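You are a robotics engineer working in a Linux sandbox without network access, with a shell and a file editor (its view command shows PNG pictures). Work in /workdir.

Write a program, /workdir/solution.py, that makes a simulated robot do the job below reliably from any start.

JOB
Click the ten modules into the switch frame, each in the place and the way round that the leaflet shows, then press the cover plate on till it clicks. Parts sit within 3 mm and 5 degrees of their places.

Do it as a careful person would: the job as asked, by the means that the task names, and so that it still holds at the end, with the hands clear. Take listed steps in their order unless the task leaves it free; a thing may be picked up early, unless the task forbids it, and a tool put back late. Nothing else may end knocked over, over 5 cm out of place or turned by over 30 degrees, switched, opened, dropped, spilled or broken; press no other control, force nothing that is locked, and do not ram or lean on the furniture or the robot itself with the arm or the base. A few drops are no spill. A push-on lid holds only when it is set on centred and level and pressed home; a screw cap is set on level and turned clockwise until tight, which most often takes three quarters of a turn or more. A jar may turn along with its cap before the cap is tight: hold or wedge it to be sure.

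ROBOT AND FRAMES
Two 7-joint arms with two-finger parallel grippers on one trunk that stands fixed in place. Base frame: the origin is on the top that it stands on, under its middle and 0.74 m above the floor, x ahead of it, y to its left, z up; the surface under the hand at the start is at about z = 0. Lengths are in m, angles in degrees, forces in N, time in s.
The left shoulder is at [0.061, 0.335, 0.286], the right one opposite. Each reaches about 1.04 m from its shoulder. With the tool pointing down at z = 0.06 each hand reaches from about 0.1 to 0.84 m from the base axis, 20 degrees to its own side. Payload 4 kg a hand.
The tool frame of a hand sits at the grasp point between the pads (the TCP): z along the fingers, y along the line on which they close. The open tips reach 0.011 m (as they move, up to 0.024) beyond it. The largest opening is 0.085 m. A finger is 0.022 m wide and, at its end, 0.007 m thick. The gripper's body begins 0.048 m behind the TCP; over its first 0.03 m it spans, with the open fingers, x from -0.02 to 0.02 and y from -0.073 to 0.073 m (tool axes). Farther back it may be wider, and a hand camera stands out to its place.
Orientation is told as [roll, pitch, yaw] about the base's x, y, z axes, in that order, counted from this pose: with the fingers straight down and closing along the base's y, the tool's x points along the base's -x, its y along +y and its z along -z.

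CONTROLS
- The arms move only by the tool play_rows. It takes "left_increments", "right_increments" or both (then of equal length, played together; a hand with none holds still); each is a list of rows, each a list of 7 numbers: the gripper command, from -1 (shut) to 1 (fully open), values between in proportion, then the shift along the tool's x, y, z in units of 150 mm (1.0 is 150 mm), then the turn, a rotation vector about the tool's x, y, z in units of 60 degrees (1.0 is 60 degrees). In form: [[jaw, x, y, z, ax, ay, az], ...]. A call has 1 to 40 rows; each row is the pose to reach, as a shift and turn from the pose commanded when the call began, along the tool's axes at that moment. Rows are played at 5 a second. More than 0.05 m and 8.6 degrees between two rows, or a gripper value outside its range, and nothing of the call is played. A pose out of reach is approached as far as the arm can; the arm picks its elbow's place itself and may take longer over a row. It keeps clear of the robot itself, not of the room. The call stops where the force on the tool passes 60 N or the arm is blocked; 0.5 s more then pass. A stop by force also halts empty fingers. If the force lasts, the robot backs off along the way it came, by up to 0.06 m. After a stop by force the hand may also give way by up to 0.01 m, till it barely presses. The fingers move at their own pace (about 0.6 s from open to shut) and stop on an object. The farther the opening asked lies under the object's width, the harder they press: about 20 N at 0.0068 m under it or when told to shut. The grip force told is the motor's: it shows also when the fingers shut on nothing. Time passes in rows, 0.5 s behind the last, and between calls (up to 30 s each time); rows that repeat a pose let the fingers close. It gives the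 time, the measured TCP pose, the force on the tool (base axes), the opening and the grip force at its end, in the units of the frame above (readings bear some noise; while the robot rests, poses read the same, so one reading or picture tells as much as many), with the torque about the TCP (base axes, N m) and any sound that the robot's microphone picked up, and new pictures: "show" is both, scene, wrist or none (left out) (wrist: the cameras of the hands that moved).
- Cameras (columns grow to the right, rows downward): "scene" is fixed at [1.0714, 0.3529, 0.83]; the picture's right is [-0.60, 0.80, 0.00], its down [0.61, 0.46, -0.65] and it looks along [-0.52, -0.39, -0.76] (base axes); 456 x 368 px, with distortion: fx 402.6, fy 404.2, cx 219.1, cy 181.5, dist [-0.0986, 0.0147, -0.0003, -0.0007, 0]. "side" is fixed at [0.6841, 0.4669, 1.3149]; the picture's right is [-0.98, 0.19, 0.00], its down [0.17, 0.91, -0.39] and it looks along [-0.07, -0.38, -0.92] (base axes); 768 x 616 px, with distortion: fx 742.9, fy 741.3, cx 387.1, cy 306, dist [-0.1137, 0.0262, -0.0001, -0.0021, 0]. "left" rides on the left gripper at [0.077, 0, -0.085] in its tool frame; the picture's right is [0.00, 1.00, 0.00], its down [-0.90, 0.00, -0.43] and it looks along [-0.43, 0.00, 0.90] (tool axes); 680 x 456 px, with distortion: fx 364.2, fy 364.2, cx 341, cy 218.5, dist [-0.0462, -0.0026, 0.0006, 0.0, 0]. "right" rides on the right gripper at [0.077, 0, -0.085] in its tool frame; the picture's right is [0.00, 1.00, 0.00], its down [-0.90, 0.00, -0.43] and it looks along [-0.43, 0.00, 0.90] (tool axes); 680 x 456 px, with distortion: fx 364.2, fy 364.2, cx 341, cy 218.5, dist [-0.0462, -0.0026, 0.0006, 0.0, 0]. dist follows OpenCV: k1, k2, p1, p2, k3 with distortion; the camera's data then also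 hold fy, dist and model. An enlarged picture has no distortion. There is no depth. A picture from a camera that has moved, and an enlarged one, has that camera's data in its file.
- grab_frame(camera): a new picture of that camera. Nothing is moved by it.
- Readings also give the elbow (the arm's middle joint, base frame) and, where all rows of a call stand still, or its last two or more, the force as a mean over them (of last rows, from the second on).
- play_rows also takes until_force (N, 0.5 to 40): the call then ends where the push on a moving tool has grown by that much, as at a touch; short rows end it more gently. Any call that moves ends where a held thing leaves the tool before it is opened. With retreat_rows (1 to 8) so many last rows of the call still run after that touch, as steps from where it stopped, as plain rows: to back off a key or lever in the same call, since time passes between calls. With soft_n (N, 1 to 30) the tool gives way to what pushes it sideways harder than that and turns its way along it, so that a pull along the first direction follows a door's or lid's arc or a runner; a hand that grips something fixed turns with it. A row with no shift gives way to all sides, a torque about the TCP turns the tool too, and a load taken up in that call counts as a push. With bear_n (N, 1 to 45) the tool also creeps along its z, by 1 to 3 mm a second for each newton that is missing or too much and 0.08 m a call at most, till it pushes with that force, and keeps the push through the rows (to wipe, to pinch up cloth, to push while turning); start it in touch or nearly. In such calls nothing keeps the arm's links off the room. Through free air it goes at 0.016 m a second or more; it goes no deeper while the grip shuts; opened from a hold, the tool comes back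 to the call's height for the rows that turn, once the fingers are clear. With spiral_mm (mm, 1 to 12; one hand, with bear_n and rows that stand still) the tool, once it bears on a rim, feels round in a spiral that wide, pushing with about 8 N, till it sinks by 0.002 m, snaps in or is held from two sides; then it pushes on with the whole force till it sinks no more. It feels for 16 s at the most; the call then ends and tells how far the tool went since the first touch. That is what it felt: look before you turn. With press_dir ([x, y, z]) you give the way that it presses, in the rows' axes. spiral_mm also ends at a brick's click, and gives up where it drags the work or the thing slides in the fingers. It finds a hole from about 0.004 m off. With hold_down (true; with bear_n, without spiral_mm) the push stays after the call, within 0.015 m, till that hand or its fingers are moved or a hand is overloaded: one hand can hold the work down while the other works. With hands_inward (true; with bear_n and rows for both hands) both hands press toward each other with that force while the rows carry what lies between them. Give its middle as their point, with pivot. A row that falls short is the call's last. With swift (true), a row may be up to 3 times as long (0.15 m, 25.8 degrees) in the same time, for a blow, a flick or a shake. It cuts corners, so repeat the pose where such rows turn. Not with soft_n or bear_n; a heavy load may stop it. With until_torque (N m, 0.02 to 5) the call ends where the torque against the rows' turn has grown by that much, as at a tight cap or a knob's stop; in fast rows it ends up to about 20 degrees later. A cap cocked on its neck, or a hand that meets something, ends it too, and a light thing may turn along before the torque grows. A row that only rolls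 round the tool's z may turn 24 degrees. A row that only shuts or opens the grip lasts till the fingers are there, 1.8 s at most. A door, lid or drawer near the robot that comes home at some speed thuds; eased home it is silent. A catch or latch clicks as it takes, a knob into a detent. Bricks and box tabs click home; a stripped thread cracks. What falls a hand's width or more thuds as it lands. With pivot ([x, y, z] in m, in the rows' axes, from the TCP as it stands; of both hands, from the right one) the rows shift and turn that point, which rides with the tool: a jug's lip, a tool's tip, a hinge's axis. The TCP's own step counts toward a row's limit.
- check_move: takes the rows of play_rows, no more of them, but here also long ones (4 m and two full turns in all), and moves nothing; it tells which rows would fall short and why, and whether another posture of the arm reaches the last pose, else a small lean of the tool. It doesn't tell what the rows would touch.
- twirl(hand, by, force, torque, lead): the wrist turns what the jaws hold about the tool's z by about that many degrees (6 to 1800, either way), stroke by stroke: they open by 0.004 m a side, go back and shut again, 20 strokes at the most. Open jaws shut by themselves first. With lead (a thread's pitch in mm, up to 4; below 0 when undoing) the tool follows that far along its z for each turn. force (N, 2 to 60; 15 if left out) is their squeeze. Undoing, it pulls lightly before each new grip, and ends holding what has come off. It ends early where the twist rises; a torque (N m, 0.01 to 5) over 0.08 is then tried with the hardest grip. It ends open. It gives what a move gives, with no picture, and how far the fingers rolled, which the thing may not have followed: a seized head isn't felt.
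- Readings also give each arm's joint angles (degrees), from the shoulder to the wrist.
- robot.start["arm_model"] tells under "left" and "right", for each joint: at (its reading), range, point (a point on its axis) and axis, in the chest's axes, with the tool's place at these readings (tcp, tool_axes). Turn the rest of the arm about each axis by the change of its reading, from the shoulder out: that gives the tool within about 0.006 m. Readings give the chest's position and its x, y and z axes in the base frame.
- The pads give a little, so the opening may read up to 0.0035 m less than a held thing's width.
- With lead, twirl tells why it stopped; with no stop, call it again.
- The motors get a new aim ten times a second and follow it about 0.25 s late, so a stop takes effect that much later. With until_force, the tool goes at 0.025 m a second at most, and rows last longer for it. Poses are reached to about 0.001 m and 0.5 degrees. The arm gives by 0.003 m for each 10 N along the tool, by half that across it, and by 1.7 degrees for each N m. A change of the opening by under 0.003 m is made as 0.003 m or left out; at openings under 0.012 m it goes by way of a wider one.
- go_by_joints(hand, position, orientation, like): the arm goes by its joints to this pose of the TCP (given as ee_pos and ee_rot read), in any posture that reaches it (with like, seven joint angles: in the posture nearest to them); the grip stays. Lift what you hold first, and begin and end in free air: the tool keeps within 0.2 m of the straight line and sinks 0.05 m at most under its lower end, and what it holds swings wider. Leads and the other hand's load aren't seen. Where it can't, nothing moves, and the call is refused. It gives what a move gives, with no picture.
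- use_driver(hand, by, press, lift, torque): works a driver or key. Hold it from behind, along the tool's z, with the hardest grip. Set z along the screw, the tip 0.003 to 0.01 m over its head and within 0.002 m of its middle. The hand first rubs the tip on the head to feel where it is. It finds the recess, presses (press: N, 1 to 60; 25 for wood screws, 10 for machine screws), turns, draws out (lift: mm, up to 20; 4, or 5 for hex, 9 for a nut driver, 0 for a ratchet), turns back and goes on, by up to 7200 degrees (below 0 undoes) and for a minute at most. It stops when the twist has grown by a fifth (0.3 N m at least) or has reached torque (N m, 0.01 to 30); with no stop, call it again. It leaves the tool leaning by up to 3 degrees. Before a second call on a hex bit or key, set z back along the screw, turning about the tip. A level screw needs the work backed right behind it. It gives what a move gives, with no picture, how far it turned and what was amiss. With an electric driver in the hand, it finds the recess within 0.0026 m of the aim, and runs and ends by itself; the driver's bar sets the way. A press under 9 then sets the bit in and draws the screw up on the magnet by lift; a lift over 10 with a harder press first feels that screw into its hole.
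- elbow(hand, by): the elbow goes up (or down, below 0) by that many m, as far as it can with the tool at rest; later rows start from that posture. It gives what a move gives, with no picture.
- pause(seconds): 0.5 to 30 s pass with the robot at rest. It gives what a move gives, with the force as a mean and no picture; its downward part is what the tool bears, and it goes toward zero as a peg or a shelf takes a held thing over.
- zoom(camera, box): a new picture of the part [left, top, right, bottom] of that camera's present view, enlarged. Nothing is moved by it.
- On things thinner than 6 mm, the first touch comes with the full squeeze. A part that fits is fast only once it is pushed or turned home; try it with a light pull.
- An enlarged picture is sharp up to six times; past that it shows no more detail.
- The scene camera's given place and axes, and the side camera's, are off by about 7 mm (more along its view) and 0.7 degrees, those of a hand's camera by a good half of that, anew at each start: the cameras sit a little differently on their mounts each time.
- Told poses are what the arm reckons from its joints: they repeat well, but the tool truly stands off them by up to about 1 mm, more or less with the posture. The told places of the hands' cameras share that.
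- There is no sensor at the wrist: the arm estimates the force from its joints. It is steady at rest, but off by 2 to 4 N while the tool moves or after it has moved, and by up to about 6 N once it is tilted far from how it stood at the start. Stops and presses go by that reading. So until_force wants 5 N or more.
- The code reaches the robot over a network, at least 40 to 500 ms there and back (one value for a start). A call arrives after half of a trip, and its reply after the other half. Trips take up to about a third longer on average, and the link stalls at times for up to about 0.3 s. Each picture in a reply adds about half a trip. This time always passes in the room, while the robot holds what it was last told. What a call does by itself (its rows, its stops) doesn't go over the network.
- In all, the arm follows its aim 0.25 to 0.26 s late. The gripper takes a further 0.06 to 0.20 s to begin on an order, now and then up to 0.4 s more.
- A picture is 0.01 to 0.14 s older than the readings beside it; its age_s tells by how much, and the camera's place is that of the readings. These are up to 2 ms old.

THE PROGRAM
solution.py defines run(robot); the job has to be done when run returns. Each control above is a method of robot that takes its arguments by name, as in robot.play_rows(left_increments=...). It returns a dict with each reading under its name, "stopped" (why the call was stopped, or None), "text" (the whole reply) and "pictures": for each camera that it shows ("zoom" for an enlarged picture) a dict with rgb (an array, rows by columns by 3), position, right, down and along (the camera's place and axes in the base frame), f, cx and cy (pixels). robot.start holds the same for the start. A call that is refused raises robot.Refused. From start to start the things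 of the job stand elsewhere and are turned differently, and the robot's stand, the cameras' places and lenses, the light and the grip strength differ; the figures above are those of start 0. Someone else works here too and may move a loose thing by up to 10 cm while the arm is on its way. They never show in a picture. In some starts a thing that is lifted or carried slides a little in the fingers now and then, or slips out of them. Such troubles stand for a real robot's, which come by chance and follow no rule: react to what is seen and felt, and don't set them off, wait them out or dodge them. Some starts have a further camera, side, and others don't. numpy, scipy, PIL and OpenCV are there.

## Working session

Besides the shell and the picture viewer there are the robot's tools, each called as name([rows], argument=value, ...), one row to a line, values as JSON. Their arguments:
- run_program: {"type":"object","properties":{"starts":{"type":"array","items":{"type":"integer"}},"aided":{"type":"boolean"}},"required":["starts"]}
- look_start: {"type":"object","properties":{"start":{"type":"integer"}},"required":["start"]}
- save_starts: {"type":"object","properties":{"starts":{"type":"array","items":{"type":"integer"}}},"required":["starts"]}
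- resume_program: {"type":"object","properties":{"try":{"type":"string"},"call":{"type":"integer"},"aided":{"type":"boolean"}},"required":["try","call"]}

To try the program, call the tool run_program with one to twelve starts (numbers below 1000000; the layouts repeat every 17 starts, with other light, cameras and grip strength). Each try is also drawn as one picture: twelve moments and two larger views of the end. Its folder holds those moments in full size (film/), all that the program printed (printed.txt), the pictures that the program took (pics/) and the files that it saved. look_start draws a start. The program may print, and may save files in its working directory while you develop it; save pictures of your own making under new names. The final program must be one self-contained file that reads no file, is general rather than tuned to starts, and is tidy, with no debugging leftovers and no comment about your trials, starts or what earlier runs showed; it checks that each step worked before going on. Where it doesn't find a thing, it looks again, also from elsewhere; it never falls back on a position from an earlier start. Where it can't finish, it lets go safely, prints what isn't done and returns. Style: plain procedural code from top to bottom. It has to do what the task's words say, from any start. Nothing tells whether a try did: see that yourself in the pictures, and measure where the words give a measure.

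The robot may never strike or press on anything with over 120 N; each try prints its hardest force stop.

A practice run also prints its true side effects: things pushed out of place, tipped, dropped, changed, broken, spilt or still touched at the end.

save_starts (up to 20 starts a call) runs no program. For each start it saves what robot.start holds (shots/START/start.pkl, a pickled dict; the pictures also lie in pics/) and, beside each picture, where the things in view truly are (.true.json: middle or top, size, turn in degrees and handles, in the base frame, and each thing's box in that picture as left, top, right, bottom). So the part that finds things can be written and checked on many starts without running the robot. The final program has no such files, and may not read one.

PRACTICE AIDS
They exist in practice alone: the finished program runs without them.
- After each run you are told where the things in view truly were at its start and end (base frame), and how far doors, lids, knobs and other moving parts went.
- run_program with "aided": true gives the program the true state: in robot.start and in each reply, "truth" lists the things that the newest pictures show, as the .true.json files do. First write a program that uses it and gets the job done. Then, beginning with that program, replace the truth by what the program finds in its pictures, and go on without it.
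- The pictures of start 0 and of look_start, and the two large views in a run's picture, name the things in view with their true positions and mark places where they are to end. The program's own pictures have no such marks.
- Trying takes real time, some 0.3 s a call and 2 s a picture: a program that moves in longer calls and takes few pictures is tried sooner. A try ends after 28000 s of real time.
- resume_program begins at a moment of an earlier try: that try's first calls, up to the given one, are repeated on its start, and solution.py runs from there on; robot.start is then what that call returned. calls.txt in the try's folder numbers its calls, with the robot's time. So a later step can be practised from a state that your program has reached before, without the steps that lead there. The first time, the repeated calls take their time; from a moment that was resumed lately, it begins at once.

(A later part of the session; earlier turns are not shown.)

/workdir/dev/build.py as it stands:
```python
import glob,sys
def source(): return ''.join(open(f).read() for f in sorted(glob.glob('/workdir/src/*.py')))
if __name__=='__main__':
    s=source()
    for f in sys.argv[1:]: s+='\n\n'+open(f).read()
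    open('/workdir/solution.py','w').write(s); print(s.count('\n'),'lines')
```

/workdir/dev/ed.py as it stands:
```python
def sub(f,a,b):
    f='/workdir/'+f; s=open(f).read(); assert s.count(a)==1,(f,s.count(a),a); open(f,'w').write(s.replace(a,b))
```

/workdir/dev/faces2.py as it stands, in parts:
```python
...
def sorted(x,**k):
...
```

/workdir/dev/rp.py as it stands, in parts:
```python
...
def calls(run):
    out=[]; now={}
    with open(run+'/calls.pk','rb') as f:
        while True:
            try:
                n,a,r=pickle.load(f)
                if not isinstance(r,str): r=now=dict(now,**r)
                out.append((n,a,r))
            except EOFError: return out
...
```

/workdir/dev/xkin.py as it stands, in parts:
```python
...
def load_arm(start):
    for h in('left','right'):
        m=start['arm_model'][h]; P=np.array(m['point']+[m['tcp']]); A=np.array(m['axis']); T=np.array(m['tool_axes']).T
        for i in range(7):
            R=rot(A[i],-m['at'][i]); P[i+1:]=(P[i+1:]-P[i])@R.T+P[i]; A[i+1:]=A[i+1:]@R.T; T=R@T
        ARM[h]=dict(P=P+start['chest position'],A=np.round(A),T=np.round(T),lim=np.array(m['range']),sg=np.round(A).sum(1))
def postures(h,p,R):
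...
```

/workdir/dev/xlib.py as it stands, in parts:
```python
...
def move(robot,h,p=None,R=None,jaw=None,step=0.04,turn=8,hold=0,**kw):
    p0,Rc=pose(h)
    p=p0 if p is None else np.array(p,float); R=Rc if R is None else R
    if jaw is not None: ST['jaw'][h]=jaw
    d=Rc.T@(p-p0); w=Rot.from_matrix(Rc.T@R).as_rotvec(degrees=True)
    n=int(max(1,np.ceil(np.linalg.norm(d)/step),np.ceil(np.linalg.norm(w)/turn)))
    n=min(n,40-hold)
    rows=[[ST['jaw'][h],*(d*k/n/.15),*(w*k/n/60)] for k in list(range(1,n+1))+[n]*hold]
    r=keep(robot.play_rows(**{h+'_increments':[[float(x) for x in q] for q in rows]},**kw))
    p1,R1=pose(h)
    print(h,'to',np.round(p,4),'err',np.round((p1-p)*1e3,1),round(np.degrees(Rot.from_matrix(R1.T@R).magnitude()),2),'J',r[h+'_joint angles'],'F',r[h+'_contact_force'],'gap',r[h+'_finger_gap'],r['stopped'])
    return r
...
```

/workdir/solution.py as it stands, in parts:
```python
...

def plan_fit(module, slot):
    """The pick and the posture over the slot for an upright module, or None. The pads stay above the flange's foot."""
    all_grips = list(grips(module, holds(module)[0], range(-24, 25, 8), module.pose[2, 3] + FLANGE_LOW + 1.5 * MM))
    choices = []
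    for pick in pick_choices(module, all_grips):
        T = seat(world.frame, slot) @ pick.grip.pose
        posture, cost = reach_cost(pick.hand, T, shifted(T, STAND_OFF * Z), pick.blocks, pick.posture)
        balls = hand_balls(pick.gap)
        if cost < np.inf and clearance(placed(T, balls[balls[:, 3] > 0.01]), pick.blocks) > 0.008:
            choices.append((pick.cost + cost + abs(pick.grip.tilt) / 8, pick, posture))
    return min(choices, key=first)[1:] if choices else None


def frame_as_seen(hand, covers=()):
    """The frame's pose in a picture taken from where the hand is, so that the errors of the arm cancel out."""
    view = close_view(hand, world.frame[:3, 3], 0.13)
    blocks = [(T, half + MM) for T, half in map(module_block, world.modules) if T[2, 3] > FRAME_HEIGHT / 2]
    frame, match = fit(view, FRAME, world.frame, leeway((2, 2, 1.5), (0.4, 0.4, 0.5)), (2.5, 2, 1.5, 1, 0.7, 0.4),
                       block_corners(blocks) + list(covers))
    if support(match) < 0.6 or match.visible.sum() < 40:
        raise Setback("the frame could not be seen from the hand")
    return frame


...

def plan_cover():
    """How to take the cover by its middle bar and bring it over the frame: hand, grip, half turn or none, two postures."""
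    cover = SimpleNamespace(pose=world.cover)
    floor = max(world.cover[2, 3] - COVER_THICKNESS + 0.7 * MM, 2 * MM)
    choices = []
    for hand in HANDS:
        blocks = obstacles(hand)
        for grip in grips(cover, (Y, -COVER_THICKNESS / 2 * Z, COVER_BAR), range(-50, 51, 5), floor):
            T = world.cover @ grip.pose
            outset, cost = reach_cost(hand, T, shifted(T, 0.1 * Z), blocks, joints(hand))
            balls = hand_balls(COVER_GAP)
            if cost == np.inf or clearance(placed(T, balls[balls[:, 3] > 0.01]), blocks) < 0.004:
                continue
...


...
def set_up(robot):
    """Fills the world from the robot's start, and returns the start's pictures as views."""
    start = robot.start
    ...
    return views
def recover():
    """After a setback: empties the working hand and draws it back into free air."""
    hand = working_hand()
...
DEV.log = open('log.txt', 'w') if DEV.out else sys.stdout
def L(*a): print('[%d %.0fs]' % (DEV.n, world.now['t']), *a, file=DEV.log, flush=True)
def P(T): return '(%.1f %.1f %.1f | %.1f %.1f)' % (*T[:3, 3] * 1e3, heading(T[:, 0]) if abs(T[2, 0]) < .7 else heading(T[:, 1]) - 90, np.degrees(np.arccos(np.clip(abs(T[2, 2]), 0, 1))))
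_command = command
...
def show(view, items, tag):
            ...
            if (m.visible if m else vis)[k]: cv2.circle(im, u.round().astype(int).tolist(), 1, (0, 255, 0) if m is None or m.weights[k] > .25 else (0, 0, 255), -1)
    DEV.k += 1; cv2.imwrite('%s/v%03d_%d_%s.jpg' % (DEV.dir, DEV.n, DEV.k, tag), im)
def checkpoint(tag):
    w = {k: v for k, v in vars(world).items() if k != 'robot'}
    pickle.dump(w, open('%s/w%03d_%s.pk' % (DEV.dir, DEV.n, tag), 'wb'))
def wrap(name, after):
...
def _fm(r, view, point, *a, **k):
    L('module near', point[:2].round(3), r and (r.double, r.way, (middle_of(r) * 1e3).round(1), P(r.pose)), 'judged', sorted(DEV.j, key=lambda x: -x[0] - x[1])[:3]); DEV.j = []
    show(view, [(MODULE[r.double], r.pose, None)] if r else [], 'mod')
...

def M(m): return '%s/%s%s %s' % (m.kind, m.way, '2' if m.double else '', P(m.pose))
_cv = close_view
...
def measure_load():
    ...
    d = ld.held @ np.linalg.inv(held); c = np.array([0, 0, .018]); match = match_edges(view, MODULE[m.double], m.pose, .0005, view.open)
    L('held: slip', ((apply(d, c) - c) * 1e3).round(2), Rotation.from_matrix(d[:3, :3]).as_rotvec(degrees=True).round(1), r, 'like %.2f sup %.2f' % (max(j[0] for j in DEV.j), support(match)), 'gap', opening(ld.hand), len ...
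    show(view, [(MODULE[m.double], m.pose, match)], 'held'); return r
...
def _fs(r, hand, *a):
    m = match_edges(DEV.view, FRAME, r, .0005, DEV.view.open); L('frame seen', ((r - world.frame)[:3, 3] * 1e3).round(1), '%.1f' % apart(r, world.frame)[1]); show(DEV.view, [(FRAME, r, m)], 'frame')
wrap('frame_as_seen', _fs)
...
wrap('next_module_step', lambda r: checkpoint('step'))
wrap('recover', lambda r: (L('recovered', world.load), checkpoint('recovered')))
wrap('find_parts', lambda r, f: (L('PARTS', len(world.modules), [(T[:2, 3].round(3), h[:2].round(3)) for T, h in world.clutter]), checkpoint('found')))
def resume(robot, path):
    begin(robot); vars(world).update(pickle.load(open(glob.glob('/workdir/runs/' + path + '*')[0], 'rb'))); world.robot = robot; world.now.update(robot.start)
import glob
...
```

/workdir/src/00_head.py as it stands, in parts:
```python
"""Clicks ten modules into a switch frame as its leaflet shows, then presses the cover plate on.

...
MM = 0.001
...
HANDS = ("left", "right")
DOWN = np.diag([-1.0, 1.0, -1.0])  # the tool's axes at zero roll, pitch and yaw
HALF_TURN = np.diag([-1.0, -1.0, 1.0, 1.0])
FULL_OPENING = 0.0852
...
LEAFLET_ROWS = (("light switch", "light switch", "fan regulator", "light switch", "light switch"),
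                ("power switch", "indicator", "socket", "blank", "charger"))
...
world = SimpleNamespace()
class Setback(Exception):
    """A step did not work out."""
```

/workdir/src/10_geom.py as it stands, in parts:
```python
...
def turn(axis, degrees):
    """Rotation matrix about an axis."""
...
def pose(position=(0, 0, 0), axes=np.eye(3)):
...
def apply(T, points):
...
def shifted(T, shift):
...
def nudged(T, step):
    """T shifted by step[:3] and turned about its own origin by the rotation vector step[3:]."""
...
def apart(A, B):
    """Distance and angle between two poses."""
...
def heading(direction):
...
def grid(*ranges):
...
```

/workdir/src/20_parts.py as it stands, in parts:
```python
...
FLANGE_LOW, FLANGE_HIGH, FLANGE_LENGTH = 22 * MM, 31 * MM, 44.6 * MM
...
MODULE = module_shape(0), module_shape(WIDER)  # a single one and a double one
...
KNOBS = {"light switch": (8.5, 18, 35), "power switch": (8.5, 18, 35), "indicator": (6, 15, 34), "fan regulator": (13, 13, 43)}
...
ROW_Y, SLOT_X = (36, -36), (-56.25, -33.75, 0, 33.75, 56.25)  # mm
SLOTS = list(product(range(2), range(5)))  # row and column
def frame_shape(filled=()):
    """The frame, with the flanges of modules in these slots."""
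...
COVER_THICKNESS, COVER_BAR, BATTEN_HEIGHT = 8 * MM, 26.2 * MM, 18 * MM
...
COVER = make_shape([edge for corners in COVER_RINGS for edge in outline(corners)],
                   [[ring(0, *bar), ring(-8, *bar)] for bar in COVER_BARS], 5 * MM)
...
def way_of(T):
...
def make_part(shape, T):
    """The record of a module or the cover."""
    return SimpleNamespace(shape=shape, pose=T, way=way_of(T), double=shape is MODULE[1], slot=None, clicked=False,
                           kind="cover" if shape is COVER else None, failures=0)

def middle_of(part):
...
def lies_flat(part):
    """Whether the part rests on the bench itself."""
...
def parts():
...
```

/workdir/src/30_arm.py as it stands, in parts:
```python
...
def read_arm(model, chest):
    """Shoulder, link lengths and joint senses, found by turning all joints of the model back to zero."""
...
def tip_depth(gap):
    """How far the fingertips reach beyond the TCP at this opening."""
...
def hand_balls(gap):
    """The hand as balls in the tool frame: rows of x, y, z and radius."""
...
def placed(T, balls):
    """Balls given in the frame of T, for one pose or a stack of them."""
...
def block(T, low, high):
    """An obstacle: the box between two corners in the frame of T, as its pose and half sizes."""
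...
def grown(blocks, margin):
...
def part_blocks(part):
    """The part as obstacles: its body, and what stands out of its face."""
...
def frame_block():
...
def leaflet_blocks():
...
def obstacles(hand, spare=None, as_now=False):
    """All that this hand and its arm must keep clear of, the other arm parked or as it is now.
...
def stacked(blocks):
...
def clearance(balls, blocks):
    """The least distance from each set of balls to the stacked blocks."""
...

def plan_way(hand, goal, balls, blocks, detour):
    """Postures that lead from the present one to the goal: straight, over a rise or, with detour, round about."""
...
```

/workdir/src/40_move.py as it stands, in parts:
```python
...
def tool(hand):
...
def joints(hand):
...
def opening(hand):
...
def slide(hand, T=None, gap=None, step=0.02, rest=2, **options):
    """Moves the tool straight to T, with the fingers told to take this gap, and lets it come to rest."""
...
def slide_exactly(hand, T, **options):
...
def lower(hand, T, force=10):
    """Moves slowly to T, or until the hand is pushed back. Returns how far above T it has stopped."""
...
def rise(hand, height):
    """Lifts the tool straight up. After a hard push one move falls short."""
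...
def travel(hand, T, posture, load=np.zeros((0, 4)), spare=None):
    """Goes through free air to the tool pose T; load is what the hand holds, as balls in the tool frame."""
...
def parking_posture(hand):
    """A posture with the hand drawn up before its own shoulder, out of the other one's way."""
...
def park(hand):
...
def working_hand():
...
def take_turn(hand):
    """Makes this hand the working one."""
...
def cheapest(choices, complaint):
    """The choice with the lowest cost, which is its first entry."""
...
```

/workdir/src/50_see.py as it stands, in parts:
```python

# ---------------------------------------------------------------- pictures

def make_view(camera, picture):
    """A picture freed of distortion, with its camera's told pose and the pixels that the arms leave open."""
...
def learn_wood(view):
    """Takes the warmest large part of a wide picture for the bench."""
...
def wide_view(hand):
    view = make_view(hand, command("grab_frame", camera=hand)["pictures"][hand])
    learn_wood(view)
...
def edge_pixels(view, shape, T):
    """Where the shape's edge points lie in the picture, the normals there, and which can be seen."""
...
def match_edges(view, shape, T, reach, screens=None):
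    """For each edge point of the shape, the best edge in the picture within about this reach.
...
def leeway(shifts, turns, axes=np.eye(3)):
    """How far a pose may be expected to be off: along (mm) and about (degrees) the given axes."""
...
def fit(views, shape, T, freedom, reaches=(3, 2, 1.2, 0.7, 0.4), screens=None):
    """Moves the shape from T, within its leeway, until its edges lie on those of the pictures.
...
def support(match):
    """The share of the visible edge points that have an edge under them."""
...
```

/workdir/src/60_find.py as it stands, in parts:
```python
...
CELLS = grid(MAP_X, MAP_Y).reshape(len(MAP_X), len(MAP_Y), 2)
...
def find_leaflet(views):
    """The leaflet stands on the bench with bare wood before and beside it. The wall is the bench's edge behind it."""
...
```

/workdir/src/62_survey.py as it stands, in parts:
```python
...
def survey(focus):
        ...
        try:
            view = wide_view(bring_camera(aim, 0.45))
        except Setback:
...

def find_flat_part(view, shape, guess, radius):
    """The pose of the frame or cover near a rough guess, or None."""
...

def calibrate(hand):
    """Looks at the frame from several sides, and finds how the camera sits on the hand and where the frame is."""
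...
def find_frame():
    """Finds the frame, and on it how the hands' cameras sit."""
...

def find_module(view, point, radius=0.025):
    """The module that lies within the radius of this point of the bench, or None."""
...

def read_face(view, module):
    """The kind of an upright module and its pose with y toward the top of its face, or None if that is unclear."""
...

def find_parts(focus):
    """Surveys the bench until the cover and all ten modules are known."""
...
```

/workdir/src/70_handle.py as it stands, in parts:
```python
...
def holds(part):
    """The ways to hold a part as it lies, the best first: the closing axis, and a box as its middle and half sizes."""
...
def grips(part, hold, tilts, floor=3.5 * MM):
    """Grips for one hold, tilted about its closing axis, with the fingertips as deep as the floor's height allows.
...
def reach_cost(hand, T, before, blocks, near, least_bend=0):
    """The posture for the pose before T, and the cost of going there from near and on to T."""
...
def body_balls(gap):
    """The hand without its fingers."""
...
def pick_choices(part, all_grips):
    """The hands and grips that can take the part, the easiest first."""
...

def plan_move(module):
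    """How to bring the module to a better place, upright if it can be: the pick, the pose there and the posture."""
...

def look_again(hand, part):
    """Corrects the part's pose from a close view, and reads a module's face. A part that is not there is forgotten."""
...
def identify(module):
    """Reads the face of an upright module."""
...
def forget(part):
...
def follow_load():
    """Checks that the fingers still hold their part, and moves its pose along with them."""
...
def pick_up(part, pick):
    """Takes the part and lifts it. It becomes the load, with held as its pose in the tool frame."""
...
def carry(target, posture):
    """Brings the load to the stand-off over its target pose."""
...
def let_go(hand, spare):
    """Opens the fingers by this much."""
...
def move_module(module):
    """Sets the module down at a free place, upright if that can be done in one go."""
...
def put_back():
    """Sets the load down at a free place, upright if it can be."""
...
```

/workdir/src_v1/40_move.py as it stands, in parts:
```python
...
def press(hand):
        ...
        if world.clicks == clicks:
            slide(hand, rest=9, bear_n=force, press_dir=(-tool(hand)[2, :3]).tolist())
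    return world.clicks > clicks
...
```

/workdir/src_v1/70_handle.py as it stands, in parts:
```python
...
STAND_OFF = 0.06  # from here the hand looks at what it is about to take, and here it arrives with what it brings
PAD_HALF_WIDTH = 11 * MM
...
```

```bash
cd /workdir && cat > src/75_fit.py <<'EOF'


# ---------------------------------------------------------------- putting the modules into the frame

HOVER = FLANGE_LOW + 0.016  # this far above its seat a module clears its neighbours


def seat(frame, slot):
    """The pose of a part that is home in this slot; the cover's slot is the front."""
    if slot == "front":
        return frame @ pose(COVER_THICKNESS * Z)
    return frame @ pose(np.array([SLOT_X[slot[1]], ROW_Y[slot[0]], 0]) * MM - FLANGE_LOW * Z)


def kind_for(slot):
    return LEAFLET_ROWS[slot[0]][slot[1]]


def open_slots():
    return [slot for slot in SLOTS if all(module.slot != slot for module in world.modules)]


def plan_fit(module, slot):
    """The pick and the posture over the slot for an upright module, or None. The pads stay above the flange's foot."""
    all_grips = list(grips(module, holds(module)[0], range(-24, 25, 8), module.pose[2, 3] + FLANGE_LOW + 1.5 * MM))
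    choices = []
    for pick in pick_choices(module, all_grips):
        T = seat(world.frame, slot) @ pick.pose
        posture, cost = reach_cost(pick.hand, T, shifted(T, STAND_OFF * Z), pick.blocks, pick.posture, least_bend=30)
        if cost < np.inf and clearance(placed(T, body_balls(pick.gap)), pick.blocks) > 0.008:
            choices.append((pick.cost + cost + abs(pick.tilt) / 8, pick, posture))
    return min(choices, key=first)[1:] if choices else None


def frame_as_seen(hand):
    """The frame's pose in a picture taken from where the hand is, so that the errors of the arm cancel out."""
    view = close_view(hand, world.frame[:3, 3], 0.13)
    shape = frame_shape([module.slot for module in world.modules])
    screens = [module for module in world.modules if module.slot is None]
    screens = grown([each for module in screens for each in part_blocks(module)], MM) + leaflet_blocks()
    screens += [block(world.cover.pose, solid.min(0) - MM, solid.max(0) + MM) for solid in COVER.solids if world.cover]
    frame, match = fit([view], shape, world.frame, leeway((2, 2, 1.5), (0.4, 0.4, 0.5)), (2.5, 2, 1.5, 1, 0.7, 0.4), stacked(screens))
    return frame if support(match) > 0.6 and match.visible.sum() > 30 else world.frame


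def enter_slot(slot):
    """Lowers the load into the slot, as far as it goes without force."""
    load = world.load
    for _ in range(3):
        slide_exactly(load.hand, shifted(seat(world.frame, slot), HOVER * Z) @ np.linalg.inv(load.held))
        planned = load.held
        if not measure_load() or apart(load.held, planned)[1] > 12 or apart(load.held, planned)[0] > 8 * MM:
            raise Setback("the module has slid in the fingers")
        T = seat(frame_as_seen(load.hand), slot) @ np.linalg.inv(load.held)
        slide_exactly(load.hand, shifted(T, HOVER * Z))
        height = lower(load.hand, shifted(T, 1.5 * MM * Z))
        follow_load()
        if height < 8 * MM:
            return
        rise(load.hand, HOVER - height)
    raise Setback("the module does not enter its slot")


def fit_module(module, slot, pick, posture):
    pick_up(module, pick)
    carry(seat(world.frame, slot), posture)
    clicks = world.clicks
    enter_slot(slot)
    let_go(pick.hand, 0.008)
    module.slot, module.pose, module.clicked = slot, seat(world.frame, slot), world.clicks > clicks
    rise(pick.hand, STAND_OFF)
    check_seat(pick.hand, module)


def check_seat(hand, part):
    """Makes sure by a look that the part lies in its slot, the right way round, and returns its seat as seen."""
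    target = seat(frame_as_seen(hand), part.slot)
    view = close_view(hand, middle_of(part), part.shape.radius + 0.02)
    screens = grown([frame_block()] + [part_blocks(other)[0] for other in world.modules if other.slot and other is not part], -MM / 2)
    T, match = fit([view], part.shape, shifted(target, MM * Z), leeway((1, 1, 2), (1, 1, 1)), screens=stacked(screens))
    right = support(match) > 0.6
    if part is not world.cover:
        kind, T = read_face(view, make_part(part.shape, T)) or (None, T)
        right = right if kind is None else kind == part.kind
    if not right or apart(T, target)[0] > 5 * MM or apart(T, target)[1] > 3:
        forget(part)
        raise Setback(f"the {part.kind} does not lie in its place")
    return target


def plan_press(point):
    """The hand, its pose with the shut fingertips on this point of the frame's front, and its posture before."""
    choices = []
    for hand in HANDS:
        blocks = obstacles(hand)
        for yaw, tilt in grid((0, 180), range(-24, 25, 8)):
            axes = world.frame[:3, :3] @ turn(Z, yaw) @ turn(Y, tilt) @ DOWN
            low_side = -np.sign(axes[2, 0].round(2)) * axes[:, 0]
            T = pose(point - axes[:, 2] * tip_depth(0) - low_side * [5 * MM, 5 * MM, PAD_HALF_WIDTH], axes)
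            posture, cost = reach_cost(hand, T, shifted(T, STAND_OFF * Z), blocks, joints(hand), least_bend=35)
            if clearance(placed(T, body_balls(0)), blocks) > 0.008:
                choices.append((cost + abs(tilt) / 8 + 2 * (hand in world.parked), hand, T, posture))
    return cheapest(choices, "no hand can press there")[1:]


def click_in(part):
    """Presses on the middle of the part with shut fingers, harder and harder, until it clicks."""
    top = 0 if part is world.cover else KNOBS.get(part.kind, (0, 0, 31))[2] * MM
    hand, T, posture = plan_press(apply(part.pose, top * Z))
    take_turn(hand)
    travel(hand, shifted(T, STAND_OFF * Z), posture)
    T = shifted(T, (check_seat(hand, part) - part.pose)[:3, 3])
    slide(hand, shifted(T, 0.015 * Z), gap=0)
    clicks = world.clicks
    if lower(hand, shifted(T, -2 * MM * Z)) < 10 * MM:
        for force in (25, 35, 45):
            if world.clicks == clicks:
                slide(hand, rest=9, bear_n=force, press_dir=(-tool(hand)[2, :3]).tolist())
        part.full_presses += 1
    part.clicked = world.clicks > clicks or part.full_presses > 2
    rise(hand, STAND_OFF + T[2, 3] - tool(hand)[2, 3])


def work_on(module, slots):
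    """Takes the module one step further: upright, known, into one of these slots."""
    if module.way != "upright" or not lies_flat(module):
        move_module(module)
    elif module.kind is None:
        identify(module)
    else:
        slot = next(slot for slot in slots if kind_for(slot) == module.kind)
        plan = plan_fit(module, slot)
        if plan:
            fit_module(module, slot, *plan)
        else:
            module.failures += 0.5
            move_module(module)
EOF
cat > src/80_cover.py <<'EOF'


# ---------------------------------------------------------------- putting the cover on

COVER_RELEASE = 4 * MM  # how far the fingers open to let the cover go


def release_pose(target, held):
    """The tool pose over the cover's target at which the fingers, in its windows, just clear the modules."""
    T, blocks = target @ np.linalg.inv(held), stacked([each for module in world.modules for each in part_blocks(module)])
    poses = np.array([shifted(T, lift * MM * Z) for lift in range(10, 40)])
    rooms = [clearance(placed(poses, hand_balls(COVER_BAR + spare)), blocks) for spare in (0, COVER_RELEASE)]
    return poses[np.argmax(np.min(rooms, 0) > MM)]


def plan_cover():
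    """How to take the cover by its middle bar and bring it over the frame: the pick, its target and the posture."""
    cover = world.cover
    choices = []
    for hold in holds(cover):
        underside = apply(cover.pose, hold[1])[2] - COVER_THICKNESS / 2
        all_grips = list(grips(cover, hold, range(-45, 46, 5), max(underside + 0.7 * MM, 2 * MM)))
        for pick, flip in product(pick_choices(cover, all_grips), (pose(), HALF_TURN)):
            target = seat(world.frame, "front") @ flip
            T = release_pose(target, np.linalg.inv(pick.pose))
            posture, cost = reach_cost(pick.hand, T, shifted(target, STAND_OFF * Z) @ pick.pose, pick.blocks, pick.posture)
            drop = (T - target @ pick.pose)[2, 3]
            cost += abs(pick.tilt) / 15 + drop / (4 * MM) + abs(hold[1][0]) / 0.015 + 20 * (flip is HALF_TURN)
            choices.append((pick.cost + cost, pick, target, posture))
    return cheapest(choices, "no hand can bring the cover to the frame")[1:]


def fit_cover():
    """Holds the cover just over the modules, lines it up and lets it down round them."""
    cover = world.cover
    pick, target, posture = plan_cover()
    hand = pick.hand
    pick_up(cover, pick)
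    carry(target, posture)
    for height in (0.03, 0.012):
        if not measure_load():
            raise Setback("the cover has slid in the fingers")
        slide_exactly(hand, shifted(release_pose(target, world.load.held), height * Z))
    measure_load()
    T = release_pose(target, world.load.held)
    slide_exactly(hand, frame_as_seen(hand) @ np.linalg.inv(world.frame) @ T, step=0.005)
    follow_load()
    let_go(hand, COVER_RELEASE)
    cover.slot, cover.pose = "front", seat(world.frame, "front")
    rise(hand, STAND_OFF)
    check_seat(hand, cover)
EOF
cat > src/90_run.py <<'EOF'


# ---------------------------------------------------------------- the job

def set_up(robot):
    """Fills the world from the robot's start, and returns the start's pictures as views."""
    start = robot.start
    vars(world).update(
        robot=robot, now=dict(start), random=np.random.default_rng(1), parked=set(), cameras={}, mount_errors={},
        arms={hand: read_arm(start["arm_model"][hand], start["chest position"]) for hand in HANDS},
        gaps=dict.fromkeys(HANDS, FULL_OPENING), wood={}, wood_counts={}, wood_colours={}, clicks=0, load=None,
        parking={}, bare=np.zeros(CELLS.shape[:2], bool), lost_at=None, leaflet=None, wall=None, bench=None, frame=None,
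        cover=None, battens=[], modules=[], clutter=[])
    views = [make_view(camera, picture) for camera, picture in start["pictures"].items()]
    for view in views:
        learn_wood(view)
        if view.camera in HANDS:
            world.cameras[view.camera] = SimpleNamespace(mount=np.linalg.inv(tool(view.camera)) @ view.told,
                                                         f=view.f, centre=view.centre, size=view.open.shape[::-1])
    return views


def look_round(views):
    """Finds the leaflet and the wall, if need be in further views with the hands turned where they are."""
    for yaw in (40, -80, 40):
        try:
            return find_leaflet(views)
        except Setback:
            for hand in HANDS:
                slide(hand, nudged(tool(hand), np.array([0, 0, 0.02, 0, 0, np.radians(yaw)])))
                views.append(wide_view(hand))
    return find_leaflet(views)


def recover():
    """After a setback: empties the working hand and draws it back into free air."""
    hand = working_hand()
    for _ in range(3):
        try:
            if world.load:
                follow_load()
                put_back()
            elif clearance(placed(tool(hand), hand_balls(opening(hand))), obstacles(hand)) < 0.015:
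                rise(hand, STAND_OFF)
            return
        except Setback:
            continue
    if world.load:
        lower(hand, shifted(tool(hand), -middle_of(world.load.part)[2] * Z), force=8)
        forget(world.load.part)
        let_go(hand, 0.008)
        rise(hand, STAND_OFF)


def next_step():
    """One step of the job: the top row, the bottom row, then the cover, each part clicked home before the next."""
    slots = [slot for slot in open_slots() if slot[0] == open_slots()[0][0]]
    useful = [module for module in world.modules if module.slot is None and module.kind in [None, *map(kind_for, slots)]]
    unclicked = [part for part in parts() if part.slot and not part.clicked]
    if world.lost_at is not None:
        focus, world.lost_at = world.lost_at, None
        find_parts(focus)
    elif not (unclicked or (useful if slots else world.cover)):
        world.modules = [module for module in world.modules if module.slot]
        find_parts(world.frame[:3, 3])
    else:
        place = tool(working_hand())[:3, 3]
        part = min(unclicked or (useful if slots else [world.cover]),
                   key=lambda each: each.failures - 0.5 * (each.way == "upright") + np.linalg.norm(middle_of(each) - place))
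        try:
            if unclicked:
                click_in(part)
            elif slots:
                work_on(part, slots)
            else:
                fit_cover()
        except Setback:
            part.failures += 1
            raise


def still_to_do():
    done = [part.slot for part in parts() if part.clicked]
    return ([f"the {kind_for(slot)} in row {slot[0] + 1}, place {slot[1] + 1}" for slot in SLOTS if slot not in done]
            + ["the cover plate"] * ("front" not in done))


def run(robot):
    try:
        look_round(set_up(robot))
        world.parking = {hand: parking_posture(hand) for hand in HANDS}
        find_frame()
        for _ in range(110):
            try:
                if still_to_do():
                    next_step()
            except Setback:
                recover()
        park(working_hand())
    except Setback as setback:
        print(f"Stopped: {setback}.")
    if still_to_do():
        print("Not clicked in:", "; ".join(still_to_do()))
EOF
python3 - <<'EOF'
import sys; sys.path.insert(0,'/workdir/dev')
from ed import sub
sub('src/20_parts.py','kind="cover" if shape is COVER else None, failures=0)','kind="cover" if shape is COVER else None, failures=0, full_presses=0)')
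EOF
cat > dev/log.py <<'EOF'
import pickle, time as _time, functools, traceback, sys, glob
DEV = SimpleNamespace(n=0, out=open('calls.pk', 'wb') if __name__ != 'replay' else None, k=0, dir='.', j=[], verbose=True, view=None, fit=None)
def _pack(r):
    r = dict(r); r['pictures'] = {c: dict(p, rgb=cv2.imencode('.png', p['rgb'], [cv2.IMWRITE_PNG_COMPRESSION, 1])[1]) for c, p in (r.get('pictures') or {}).items()}
    return r
np.set_printoptions(legacy='1.25', suppress=True, linewidth=200)
DEV.log = open('log.txt', 'w') if DEV.out else sys.stdout
def L(*a): print('[%d %.0fs]' % (DEV.n, world.now['t']), *a, file=DEV.log, flush=True)
def P(T): return '(%.1f %.1f %.1f | %.1f %.1f)' % (*T[:3, 3] * 1e3, heading(T[:, 0]) if abs(T[2, 0]) < .7 else heading(T[:, 1]) - 90, np.degrees(np.arccos(np.clip(abs(T[2, 2]), 0, 1))))
def M(m): return '%s/%s%s %s' % (m.kind, m.way, '2' if m.double else '', P(m.pose))
_command = command
def command(name, **a):
    try: r = _command(name, **a)
    except Setback as e:
        L('REFUSED', e)
        if DEV.out: pickle.dump((name, a, str(e)), DEV.out)
        raise
    DEV.n += 1
    if DEV.out: pickle.dump((name, a, _pack(r)), DEV.out); DEV.out.flush()
    extra = [l for l in r['text'].split('\n') if not l.startswith(('t:', 'left', 'right', 'chest'))]
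    if name not in ('zoom', 'grab_frame') and (extra or r['stopped']): L(name, r['stopped'] and r['stopped'][:90], [e[:90] for e in extra if not e.startswith('stopped')])
    return r
def show(view, items, tag):
    im = np.uint8(np.clip(view.rgb[:, :, ::-1] * (110 / np.median(view.rgb.max(2))) ** .7, 0, 255)); im[view.open == 0] //= 2
    for shape, T, m in items:
        px, _, vis = edge_pixels(view, shape, T)
        for k, u in enumerate(px):
            if (m.visible if m else vis)[k]: cv2.circle(im, u.round().astype(int).tolist(), 1, (0, 255, 0) if m is None or m.weights[k] > .25 else (0, 0, 255), -1)
    DEV.k += 1; cv2.imwrite('%s/v%03d_%d_%s.jpg' % (DEV.dir, DEV.n, DEV.k, tag), im, [cv2.IMWRITE_JPEG_QUALITY, 80])
def checkpoint(tag):
    w = {k: v for k, v in vars(world).items() if k != 'robot'}
    pickle.dump(w, open('%s/w%03d_%s.pk' % (DEV.dir, DEV.n, tag), 'wb'))
def wrap(name, after, always=False):
    f = globals()[name]
    def g(*a, **k):
        try: r = f(*a, **k)
        except Setback as e:
            if not getattr(e, 'told', 0): L(name, 'SETBACK', e); e.told = 1
            if always: after(None, *a, **k)
            raise
        after(r, *a, **k); return r
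    globals()[name] = g
_cv = close_view
def close_view(*a): DEV.view = _cv(*a); return DEV.view
wrap('fit', lambda r, views, shape, *a, **k: setattr(DEV, 'fit', (shape, *r)))
def top(n=3): j = sorted(DEV.j, key=lambda x: -x[0] - x[1])[:n]; DEV.j = []; return j
def _fm(r, view, point, *a, **k):
    L('module near', point[:2].round(3), r and M(r), 'judged', top()); show(view, [(r.shape, r.pose, None)] if r else [], 'mod')
wrap('judge', lambda r, *a: DEV.j.append(tuple(round(float(x), 2) for x in r)))
wrap('find_module', _fm)
def _ff(r, view, shape, *a):
    L('flat', r is not None, P(DEV.fit[1]), round(support(DEV.fit[2]), 2)); show(view, [DEV.fit], 'flat')
wrap('find_flat_part', _ff)
wrap('calibrate', lambda r, h: L('cal', h, P(world.frame), (world.mount_errors[h][:3, 3] * 1e3).round(2), Rotation.from_matrix(world.mount_errors[h][:3, :3]).as_rotvec(degrees=True).round(2)))
wrap('wide_view', lambda r, h: show(r, [], 'wide'))
wrap('plan_way', lambda r, h, goal, *a, **k: len(r) > 2 and L(' vias', len(r) - 2))
wrap('travel', lambda r, h, T, q, *a, **k: L(' travel', h, P(T), 'q', q.round(), 'dq', np.abs(joints(h) - q).max().round(1)))
def _la(r, hand, m, *a):
    L('again', M(m), 'judged', top()); show(DEV.view, [(m.shape, m.pose, None)], 'again')
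wrap('look_again', _la, True)
_ml = measure_load
def measure_load():
    ld = world.load; held = ld.held; DEV.j = []; r = _ml(); m = ld.part; view = DEV.view
    d = ld.held @ np.linalg.inv(held); c = np.array([0, 0, .018]); match = match_edges(view, m.shape, m.pose, .0005)
    L('held: slip', ((apply(d, c) - c) * 1e3).round(1), Rotation.from_matrix(d[:3, :3]).as_rotvec(degrees=True).round(1), r, 'like %.2f sup %.2f' % (max(j[0] for j in DEV.j), support(match)), 'gap', opening(ld.hand), len(DEV.j)); DEV.j = []
    show(view, [(m.shape, m.pose, match)], 'held'); return r
def PK(p): return '%s tilt %d w %.1f gap %.1f cost %.1f' % (p.hand, p.tilt, p.width * 1e3, p.gap * 1e3, p.cost)
wrap('plan_move', lambda r, m: L('plan_move', M(m), PK(r[0]), '->', way_of(r[1]), P(r[1])))
wrap('plan_fit', lambda r, m, s: L('plan_fit', M(m), s, r and (PK(r[0]), r[1].round())))
wrap('plan_cover', lambda r: L('plan_cover', M(world.cover), PK(r[0]), (r[0].pose[:3, 3] * 1e3).round(1), r[2].round()))
wrap('plan_press', lambda r, p: L('plan_press', r[0], P(r[1]), r[2].round()))
def _sl(r, hand, T=None, *a, **k):
    k.pop('press_dir', 0)
    L(' slide', k, T is not None and ((tool(hand) - T)[:3, 3] * 1e3).round(1), 'z %.1f' % (tool(hand)[2, 3] * 1e3), 'F', r[hand + '_contact_force'], 'gap', opening(hand))
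wrap('slide', _sl)
def _fs(r, hand, *a):
    _, T, m = DEV.fit; L('frame seen', r is not world.frame, ((T - world.frame)[:3, 3] * 1e3).round(1), '%.1f sup %.2f of %d' % (apart(T, world.frame)[1], support(m), m.visible.sum())); show(DEV.view, [DEV.fit], 'frame'); DEV.frame = r
wrap('frame_as_seen', _fs)
def _cs(r, hand, m):
    _, T, match = DEV.fit; t = seat(DEV.frame, m.slot); L('seat', m.kind, r is not None, ((T - t)[:3, 3] * 1e3).round(1), '%.1f sup %.2f of %d' % (apart(T, t)[1], support(match), match.visible.sum()), DEV.face); show(DEV.view, [DEV.fit], 'seat')
wrap('check_seat', _cs, True)
wrap('read_face', lambda r, *a: setattr(DEV, 'face', r and r[0]))
wrap('click_in', lambda r, m: L('CLICK', m.kind, m.slot, m.clicked, m.full_presses))
wrap('next_step', lambda r: checkpoint('step'))
wrap('recover', lambda r: (L('recovered', world.load and 'LOADED'), checkpoint('recovered')))
wrap('find_parts', lambda r, f: L('PARTS', len(world.modules), world.cover is not None, [(T[:2, 3].round(3), h[:2].round(3)) for T, h in world.clutter]))
def resume(robot, path):
    begin(robot); vars(world).update(pickle.load(open(glob.glob('/workdir/runs/' + path + '*')[0], 'rb'))); world.robot = robot; world.now.update(robot.start)
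    for p in parts(): p.shape = COVER if p.kind == 'cover' else MODULE[p.double]
def begin(robot):
    if DEV.out: pickle.dump(('start', {}, _pack(robot.start)), DEV.out)
_run = run
def run(robot):
    begin(robot)
    try: _run(robot)
    except Exception: L('CRASH', traceback.format_exc()); raise
    L('END', still_to_do())
EOF
cat > dev/names.py <<'EOF'
import sys, ast, builtins, symtable
from build import source
s=source(); t=symtable.symtable(s,'s','exec')
defined={x.get_name() for x in t.get_symbols() if x.is_assigned() or x.is_imported() or x.is_namespace()}|set(dir(builtins)); used=set()
def walk(t):
    for x in t.get_symbols():
        if x.is_referenced() and (x.is_global() or t.get_type()=='module'):
            used.add(x.get_name())
            if x.get_name() not in defined: print('undefined',x.get_name(),'in',t.get_name())
        if t.get_type()=='function' and x.is_local() and not x.is_referenced() and not x.get_name().startswith(('_','.')) and not any(x.get_name() in c.get_identifiers() for c in t.get_children()): print('unused local',x.get_name(),'in',t.get_name())
        if t.get_type()=='function' and x.is_local() and x.get_name() in defined and x.get_name() not in dir(builtins): print('shadow',x.get_name(),'in',t.get_name())
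    for c in t.get_children(): walk(c)
walk(t)
print('unused',sorted(defined-used-set(dir(builtins))), 'longest line', max(map(len,s.split('\n'))))
EOF
python3 dev/names.py; python3 dev/build.py dev/log.py; df -h /workdir | tail -1; du -sh runs
```

```text
shadow y in flat_pose
unused local z in ring
unused local half_x in ring
unused local half_y in ring
unused local x in ring
unused local y in ring
shadow y in ring
shadow corners in outline
shadow corners in loft_edges
shadow edge in loft_edges
shadow corners in make_shape
shadow eye in hidden
shadow y in frame_shape
shadow corners in frame_shape
shadow edge in frame_shape
shadow corners in rest_pose
shadow lower in forward
shadow lower in backward
unused local bend in backward
unused local wrists in backward
shadow y in hand_balls
unused local margin in grown
unused local spare in all_part_blocks
shadow eye in screened
unused local rise in plan_way
shadow rise in plan_way
unused local jaw in slide
shadow corners in silhouette
unused local lines in match_edges
unused local along in match_edges
unused local each in genexpr
unused local local in find_pattern
unused local half_x in border
unused local half_y in border
unused local width in border
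unused local near in find_leaflet
shadow y in correct_leaflet
shadow y in rough_cover
shadow corners in cells_in
unused local frame in residuals
unused local error in residuals
unused local T in judge
shadow corners in judge
unused local point in find_module
unused local part in rest_poses
unused local covers in look_again
unused local freedom in look_again
unused local T in release_pose
unused local blocks in release_pose
unused ['FLANGE_HIGH', 'FLANGE_LENGTH', 'run'] longest line 134
1893 lines
/dev/vda        252G  2.9G   79G   4% /
1.4G	runs
```

```bash
cd /workdir && sed -i "/unused local/d; /shadow/d" dev/names.py && cat > dev/st.py <<'EOF'
import sys,glob,re,collections
for d in sorted(glob.glob('/workdir/runs/%s*'%sys.argv[1])):
    s=open(d+'/log.txt').read(); c=collections.Counter(re.findall(r'SETBACK (.*)',s)); last=s.strip().split('\n')[-1]
    print(d.split('/')[-1], last[:100], 'left tool:',s.count('left the tool'), 'unheard:', len(re.findall(r'CLICK.*(False|True 3)',s)), dict(c))
EOF
```

```text
(no output)
```

run_program(starts=[2,3,4])

```text
start 2: the program ran to its end; ended at 7726 s after 910 calls; force stops 0; side effects: none; picture: runs/013_start2/film.png
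truly, at the start (base frame, m): light switch middle [0.384, 0.143, 0.011], turned 63.0 degrees; light switch middle [0.399, -0.101, 0.011], turned 10.0 degrees; fan regulator middle [0.455, 0.173, 0.022], turned 106.0 degrees; light switch middle [0.146, -0.131, 0.011], turned -139.0 degrees; light switch middle [0.682, -0.11, 0.011], turned -79.0 degrees; power switch middle [0.245, 0.003, 0.011], turned -173.0 degrees; indicator module middle [0.264, 0.101, 0.011], turned 0.0 degrees; socket module middle [0.868, 0.074, 0.016], turned -7.0 degrees; blank module middle [0.535, -0.135, 0.01], turned 25.0 degrees; charger module middle [0.462, -0.025, 0.01], turned -79.0 degrees; cover plate middle [0.865, -0.095, 0.022], turned -175.0 degrees; leaflet middle [0.572, -0.309, 0.133], turned -179.0 degrees; insulating tape roll middle [0.16, -0.378, 0.009], turned -180.0 degrees
truly, at the end (base frame, m): light switch middle [0.38, 0.147, 0.011], turned 60.0 degrees; light switch middle [0.399, -0.101, 0.011], turned 10.0 degrees; fan regulator middle [0.455, 0.173, 0.022], turned 106.0 degrees; light switch middle [0.376, 0.04, 0.018], turned 120.0 degrees; light switch middle [0.544, 0.163, 0.018], turned 60.0 degrees; power switch middle [0.245, 0.003, 0.011], turned -173.0 degrees; indicator module middle [0.264, 0.101, 0.011], turned 0.0 degrees; socket module middle [0.868, 0.074, 0.016], turned -7.0 degrees; blank module middle [0.539, -0.135, 0.01], turned 27.0 degrees; charger module middle [0.462, -0.025, 0.01], turned -79.0 degrees; cover plate middle [0.865, -0.095, 0.022], turned -175.0 degrees; insulating tape roll middle [0.16, -0.378, 0.009], turned -180.0 degrees; leaflet middle [0.572, -0.309, 0.133], turned -179.0 degrees; batten rest middle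 [0.865, -0.095, 0.009], turned -178.0 degrees
Stopped: no free way for the arm.
Not clicked in: the light switch in row 1, place 1; the light switch in row 1, place 2; the fan regulator in row 1, place 3; the light switch in row 1, place 4; the light switch in row 1, place 5; the power switch in row 2, place 1; the indicator in row 2, place 2; the socket in row 2, place 3; the blank in row 2, place 4; the charger in row 2, place 5; the cover plate

start 3: the program ran to its end; ended at 209 s after 46 calls; force stops 0; side effects: none; picture: runs/013_start3/film.png
truly, at the start (base frame, m): light switch middle [0.345, -0.229, 0.011], turned 88.0 degrees; light switch middle [0.33, 0.159, 0.011], turned -122.0 degrees; fan regulator middle [0.32, -0.131, 0.022], turned 82.0 degrees; light switch middle [0.707, -0.143, 0.011], turned -17.0 degrees; light switch middle [0.638, -0.153, 0.011], turned -149.0 degrees; power switch middle [0.146, 0.044, 0.011], turned -119.0 degrees; indicator module middle [0.403, 0.164, 0.011], turned -160.0 degrees; socket module middle [0.75, 0.136, 0.016], turned 46.0 degrees; blank module middle [0.42, -0.013, 0.01], turned 77.0 degrees; charger module middle [0.486, 0.214, 0.01], turned -125.0 degrees; cover plate middle [0.894, -0.085, 0.022], turned -175.0 degrees; leaflet middle [0.631, -0.352, 0.133], turned -179.0 degrees
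truly, at the end (base frame, m): light switch middle [0.345, -0.229, 0.011], turned 88.0 degrees; light switch middle [0.33, 0.159, 0.011], turned -122.0 degrees; fan regulator middle [0.32, -0.131, 0.022], turned 82.0 degrees; light switch middle [0.707, -0.143, 0.011], turned -17.0 degrees; light switch middle [0.638, -0.153, 0.011], turned -149.0 degrees; power switch middle [0.146, 0.044, 0.011], turned -119.0 degrees; indicator module middle [0.403, 0.164, 0.011], turned -160.0 degrees; socket module middle [0.75, 0.136, 0.016], turned 46.0 degrees; blank module middle [0.42, -0.013, 0.01], turned 77.0 degrees; charger module middle [0.486, 0.214, 0.01], turned -125.0 degrees; cover plate middle [0.894, -0.085, 0.022], turned -175.0 degrees; batten rest middle [0.894, -0.085, 0.009], turned -178.0 degrees; leaflet middle [0.631, -0.352, 0.133], turned -179.0 degrees
Stopped: the frame was not found.
Not clicked in: the light switch in row 1, place 1; the light switch in row 1, place 2; the fan regulator in row 1, place 3; the light switch in row 1, place 4; the light switch in row 1, place 5; the power switch in row 2, place 1; the indicator in row 2, place 2; the socket in row 2, place 3; the blank in row 2, place 4; the charger in row 2, place 5; the cover plate

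start 4: the program ran to its end; ended at 187 s after 42 calls; force stops 0; side effects: none; picture: runs/013_start4/film.png
truly, at the start (base frame, m): light switch middle [0.779, -0.132, 0.011], turned 28.0 degrees; light switch middle [0.4, -0.333, 0.011], turned 44.0 degrees; fan regulator middle [0.188, -0.092, 0.022], turned 127.0 degrees; light switch middle [0.219, 0.003, 0.011], turned -88.0 degrees; light switch middle [0.429, -0.072, 0.011], turned 72.0 degrees; power switch middle [0.285, 0.082, 0.011], turned 5.0 degrees; indicator module middle [0.34, -0.14, 0.011], turned -48.0 degrees; socket module middle [0.758, 0.196, 0.016], turned 132.0 degrees; blank module middle [0.503, -0.183, 0.01], turned 15.0 degrees; charger module middle [0.455, 0.155, 0.01], turned 19.0 degrees; cover plate middle [0.93, 0.014, 0.022], turned 173.0 degrees; leaflet middle [0.659, -0.346, 0.133], turned -180.0 degrees; insulating tape roll middle [0.16, -0.378, 0.009], turned -180.0 degrees
truly, at the end (base frame, m): light switch middle [0.779, -0.132, 0.011], turned 28.0 degrees; light switch middle [0.4, -0.333, 0.011], turned 44.0 degrees; fan regulator middle [0.188, -0.092, 0.022], turned 127.0 degrees; light switch middle [0.219, 0.003, 0.011], turned -88.0 degrees; light switch middle [0.429, -0.072, 0.011], turned 72.0 degrees; power switch middle [0.285, 0.082, 0.011], turned 5.0 degrees; indicator module middle [0.34, -0.14, 0.011], turned -48.0 degrees; socket module middle [0.758, 0.196, 0.016], turned 132.0 degrees; blank module middle [0.503, -0.183, 0.01], turned 15.0 degrees; charger module middle [0.455, 0.155, 0.01], turned 19.0 degrees; cover plate middle [0.93, 0.014, 0.022], turned 173.0 degrees; batten rest middle [0.93, 0.014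, 0.009], turned 170.0 degrees; leaflet middle [0.659, -0.346, 0.133], turned -180.0 degrees; insulating tape roll middle [0.16, -0.378, 0.009], turned -180.0 degrees
Stopped: the frame was not found.
Not clicked in: the light switch in row 1, place 1; the light switch in row 1, place 2; the fan regulator in row 1, place 3; the light switch in row 1, place 4; the light switch in row 1, place 5; the power switch in row 2, place 1; the indicator in row 2, place 2; the socket in row 2, place 3; the blank in row 2, place 4; the charger in row 2, place 5; the cover plate
```

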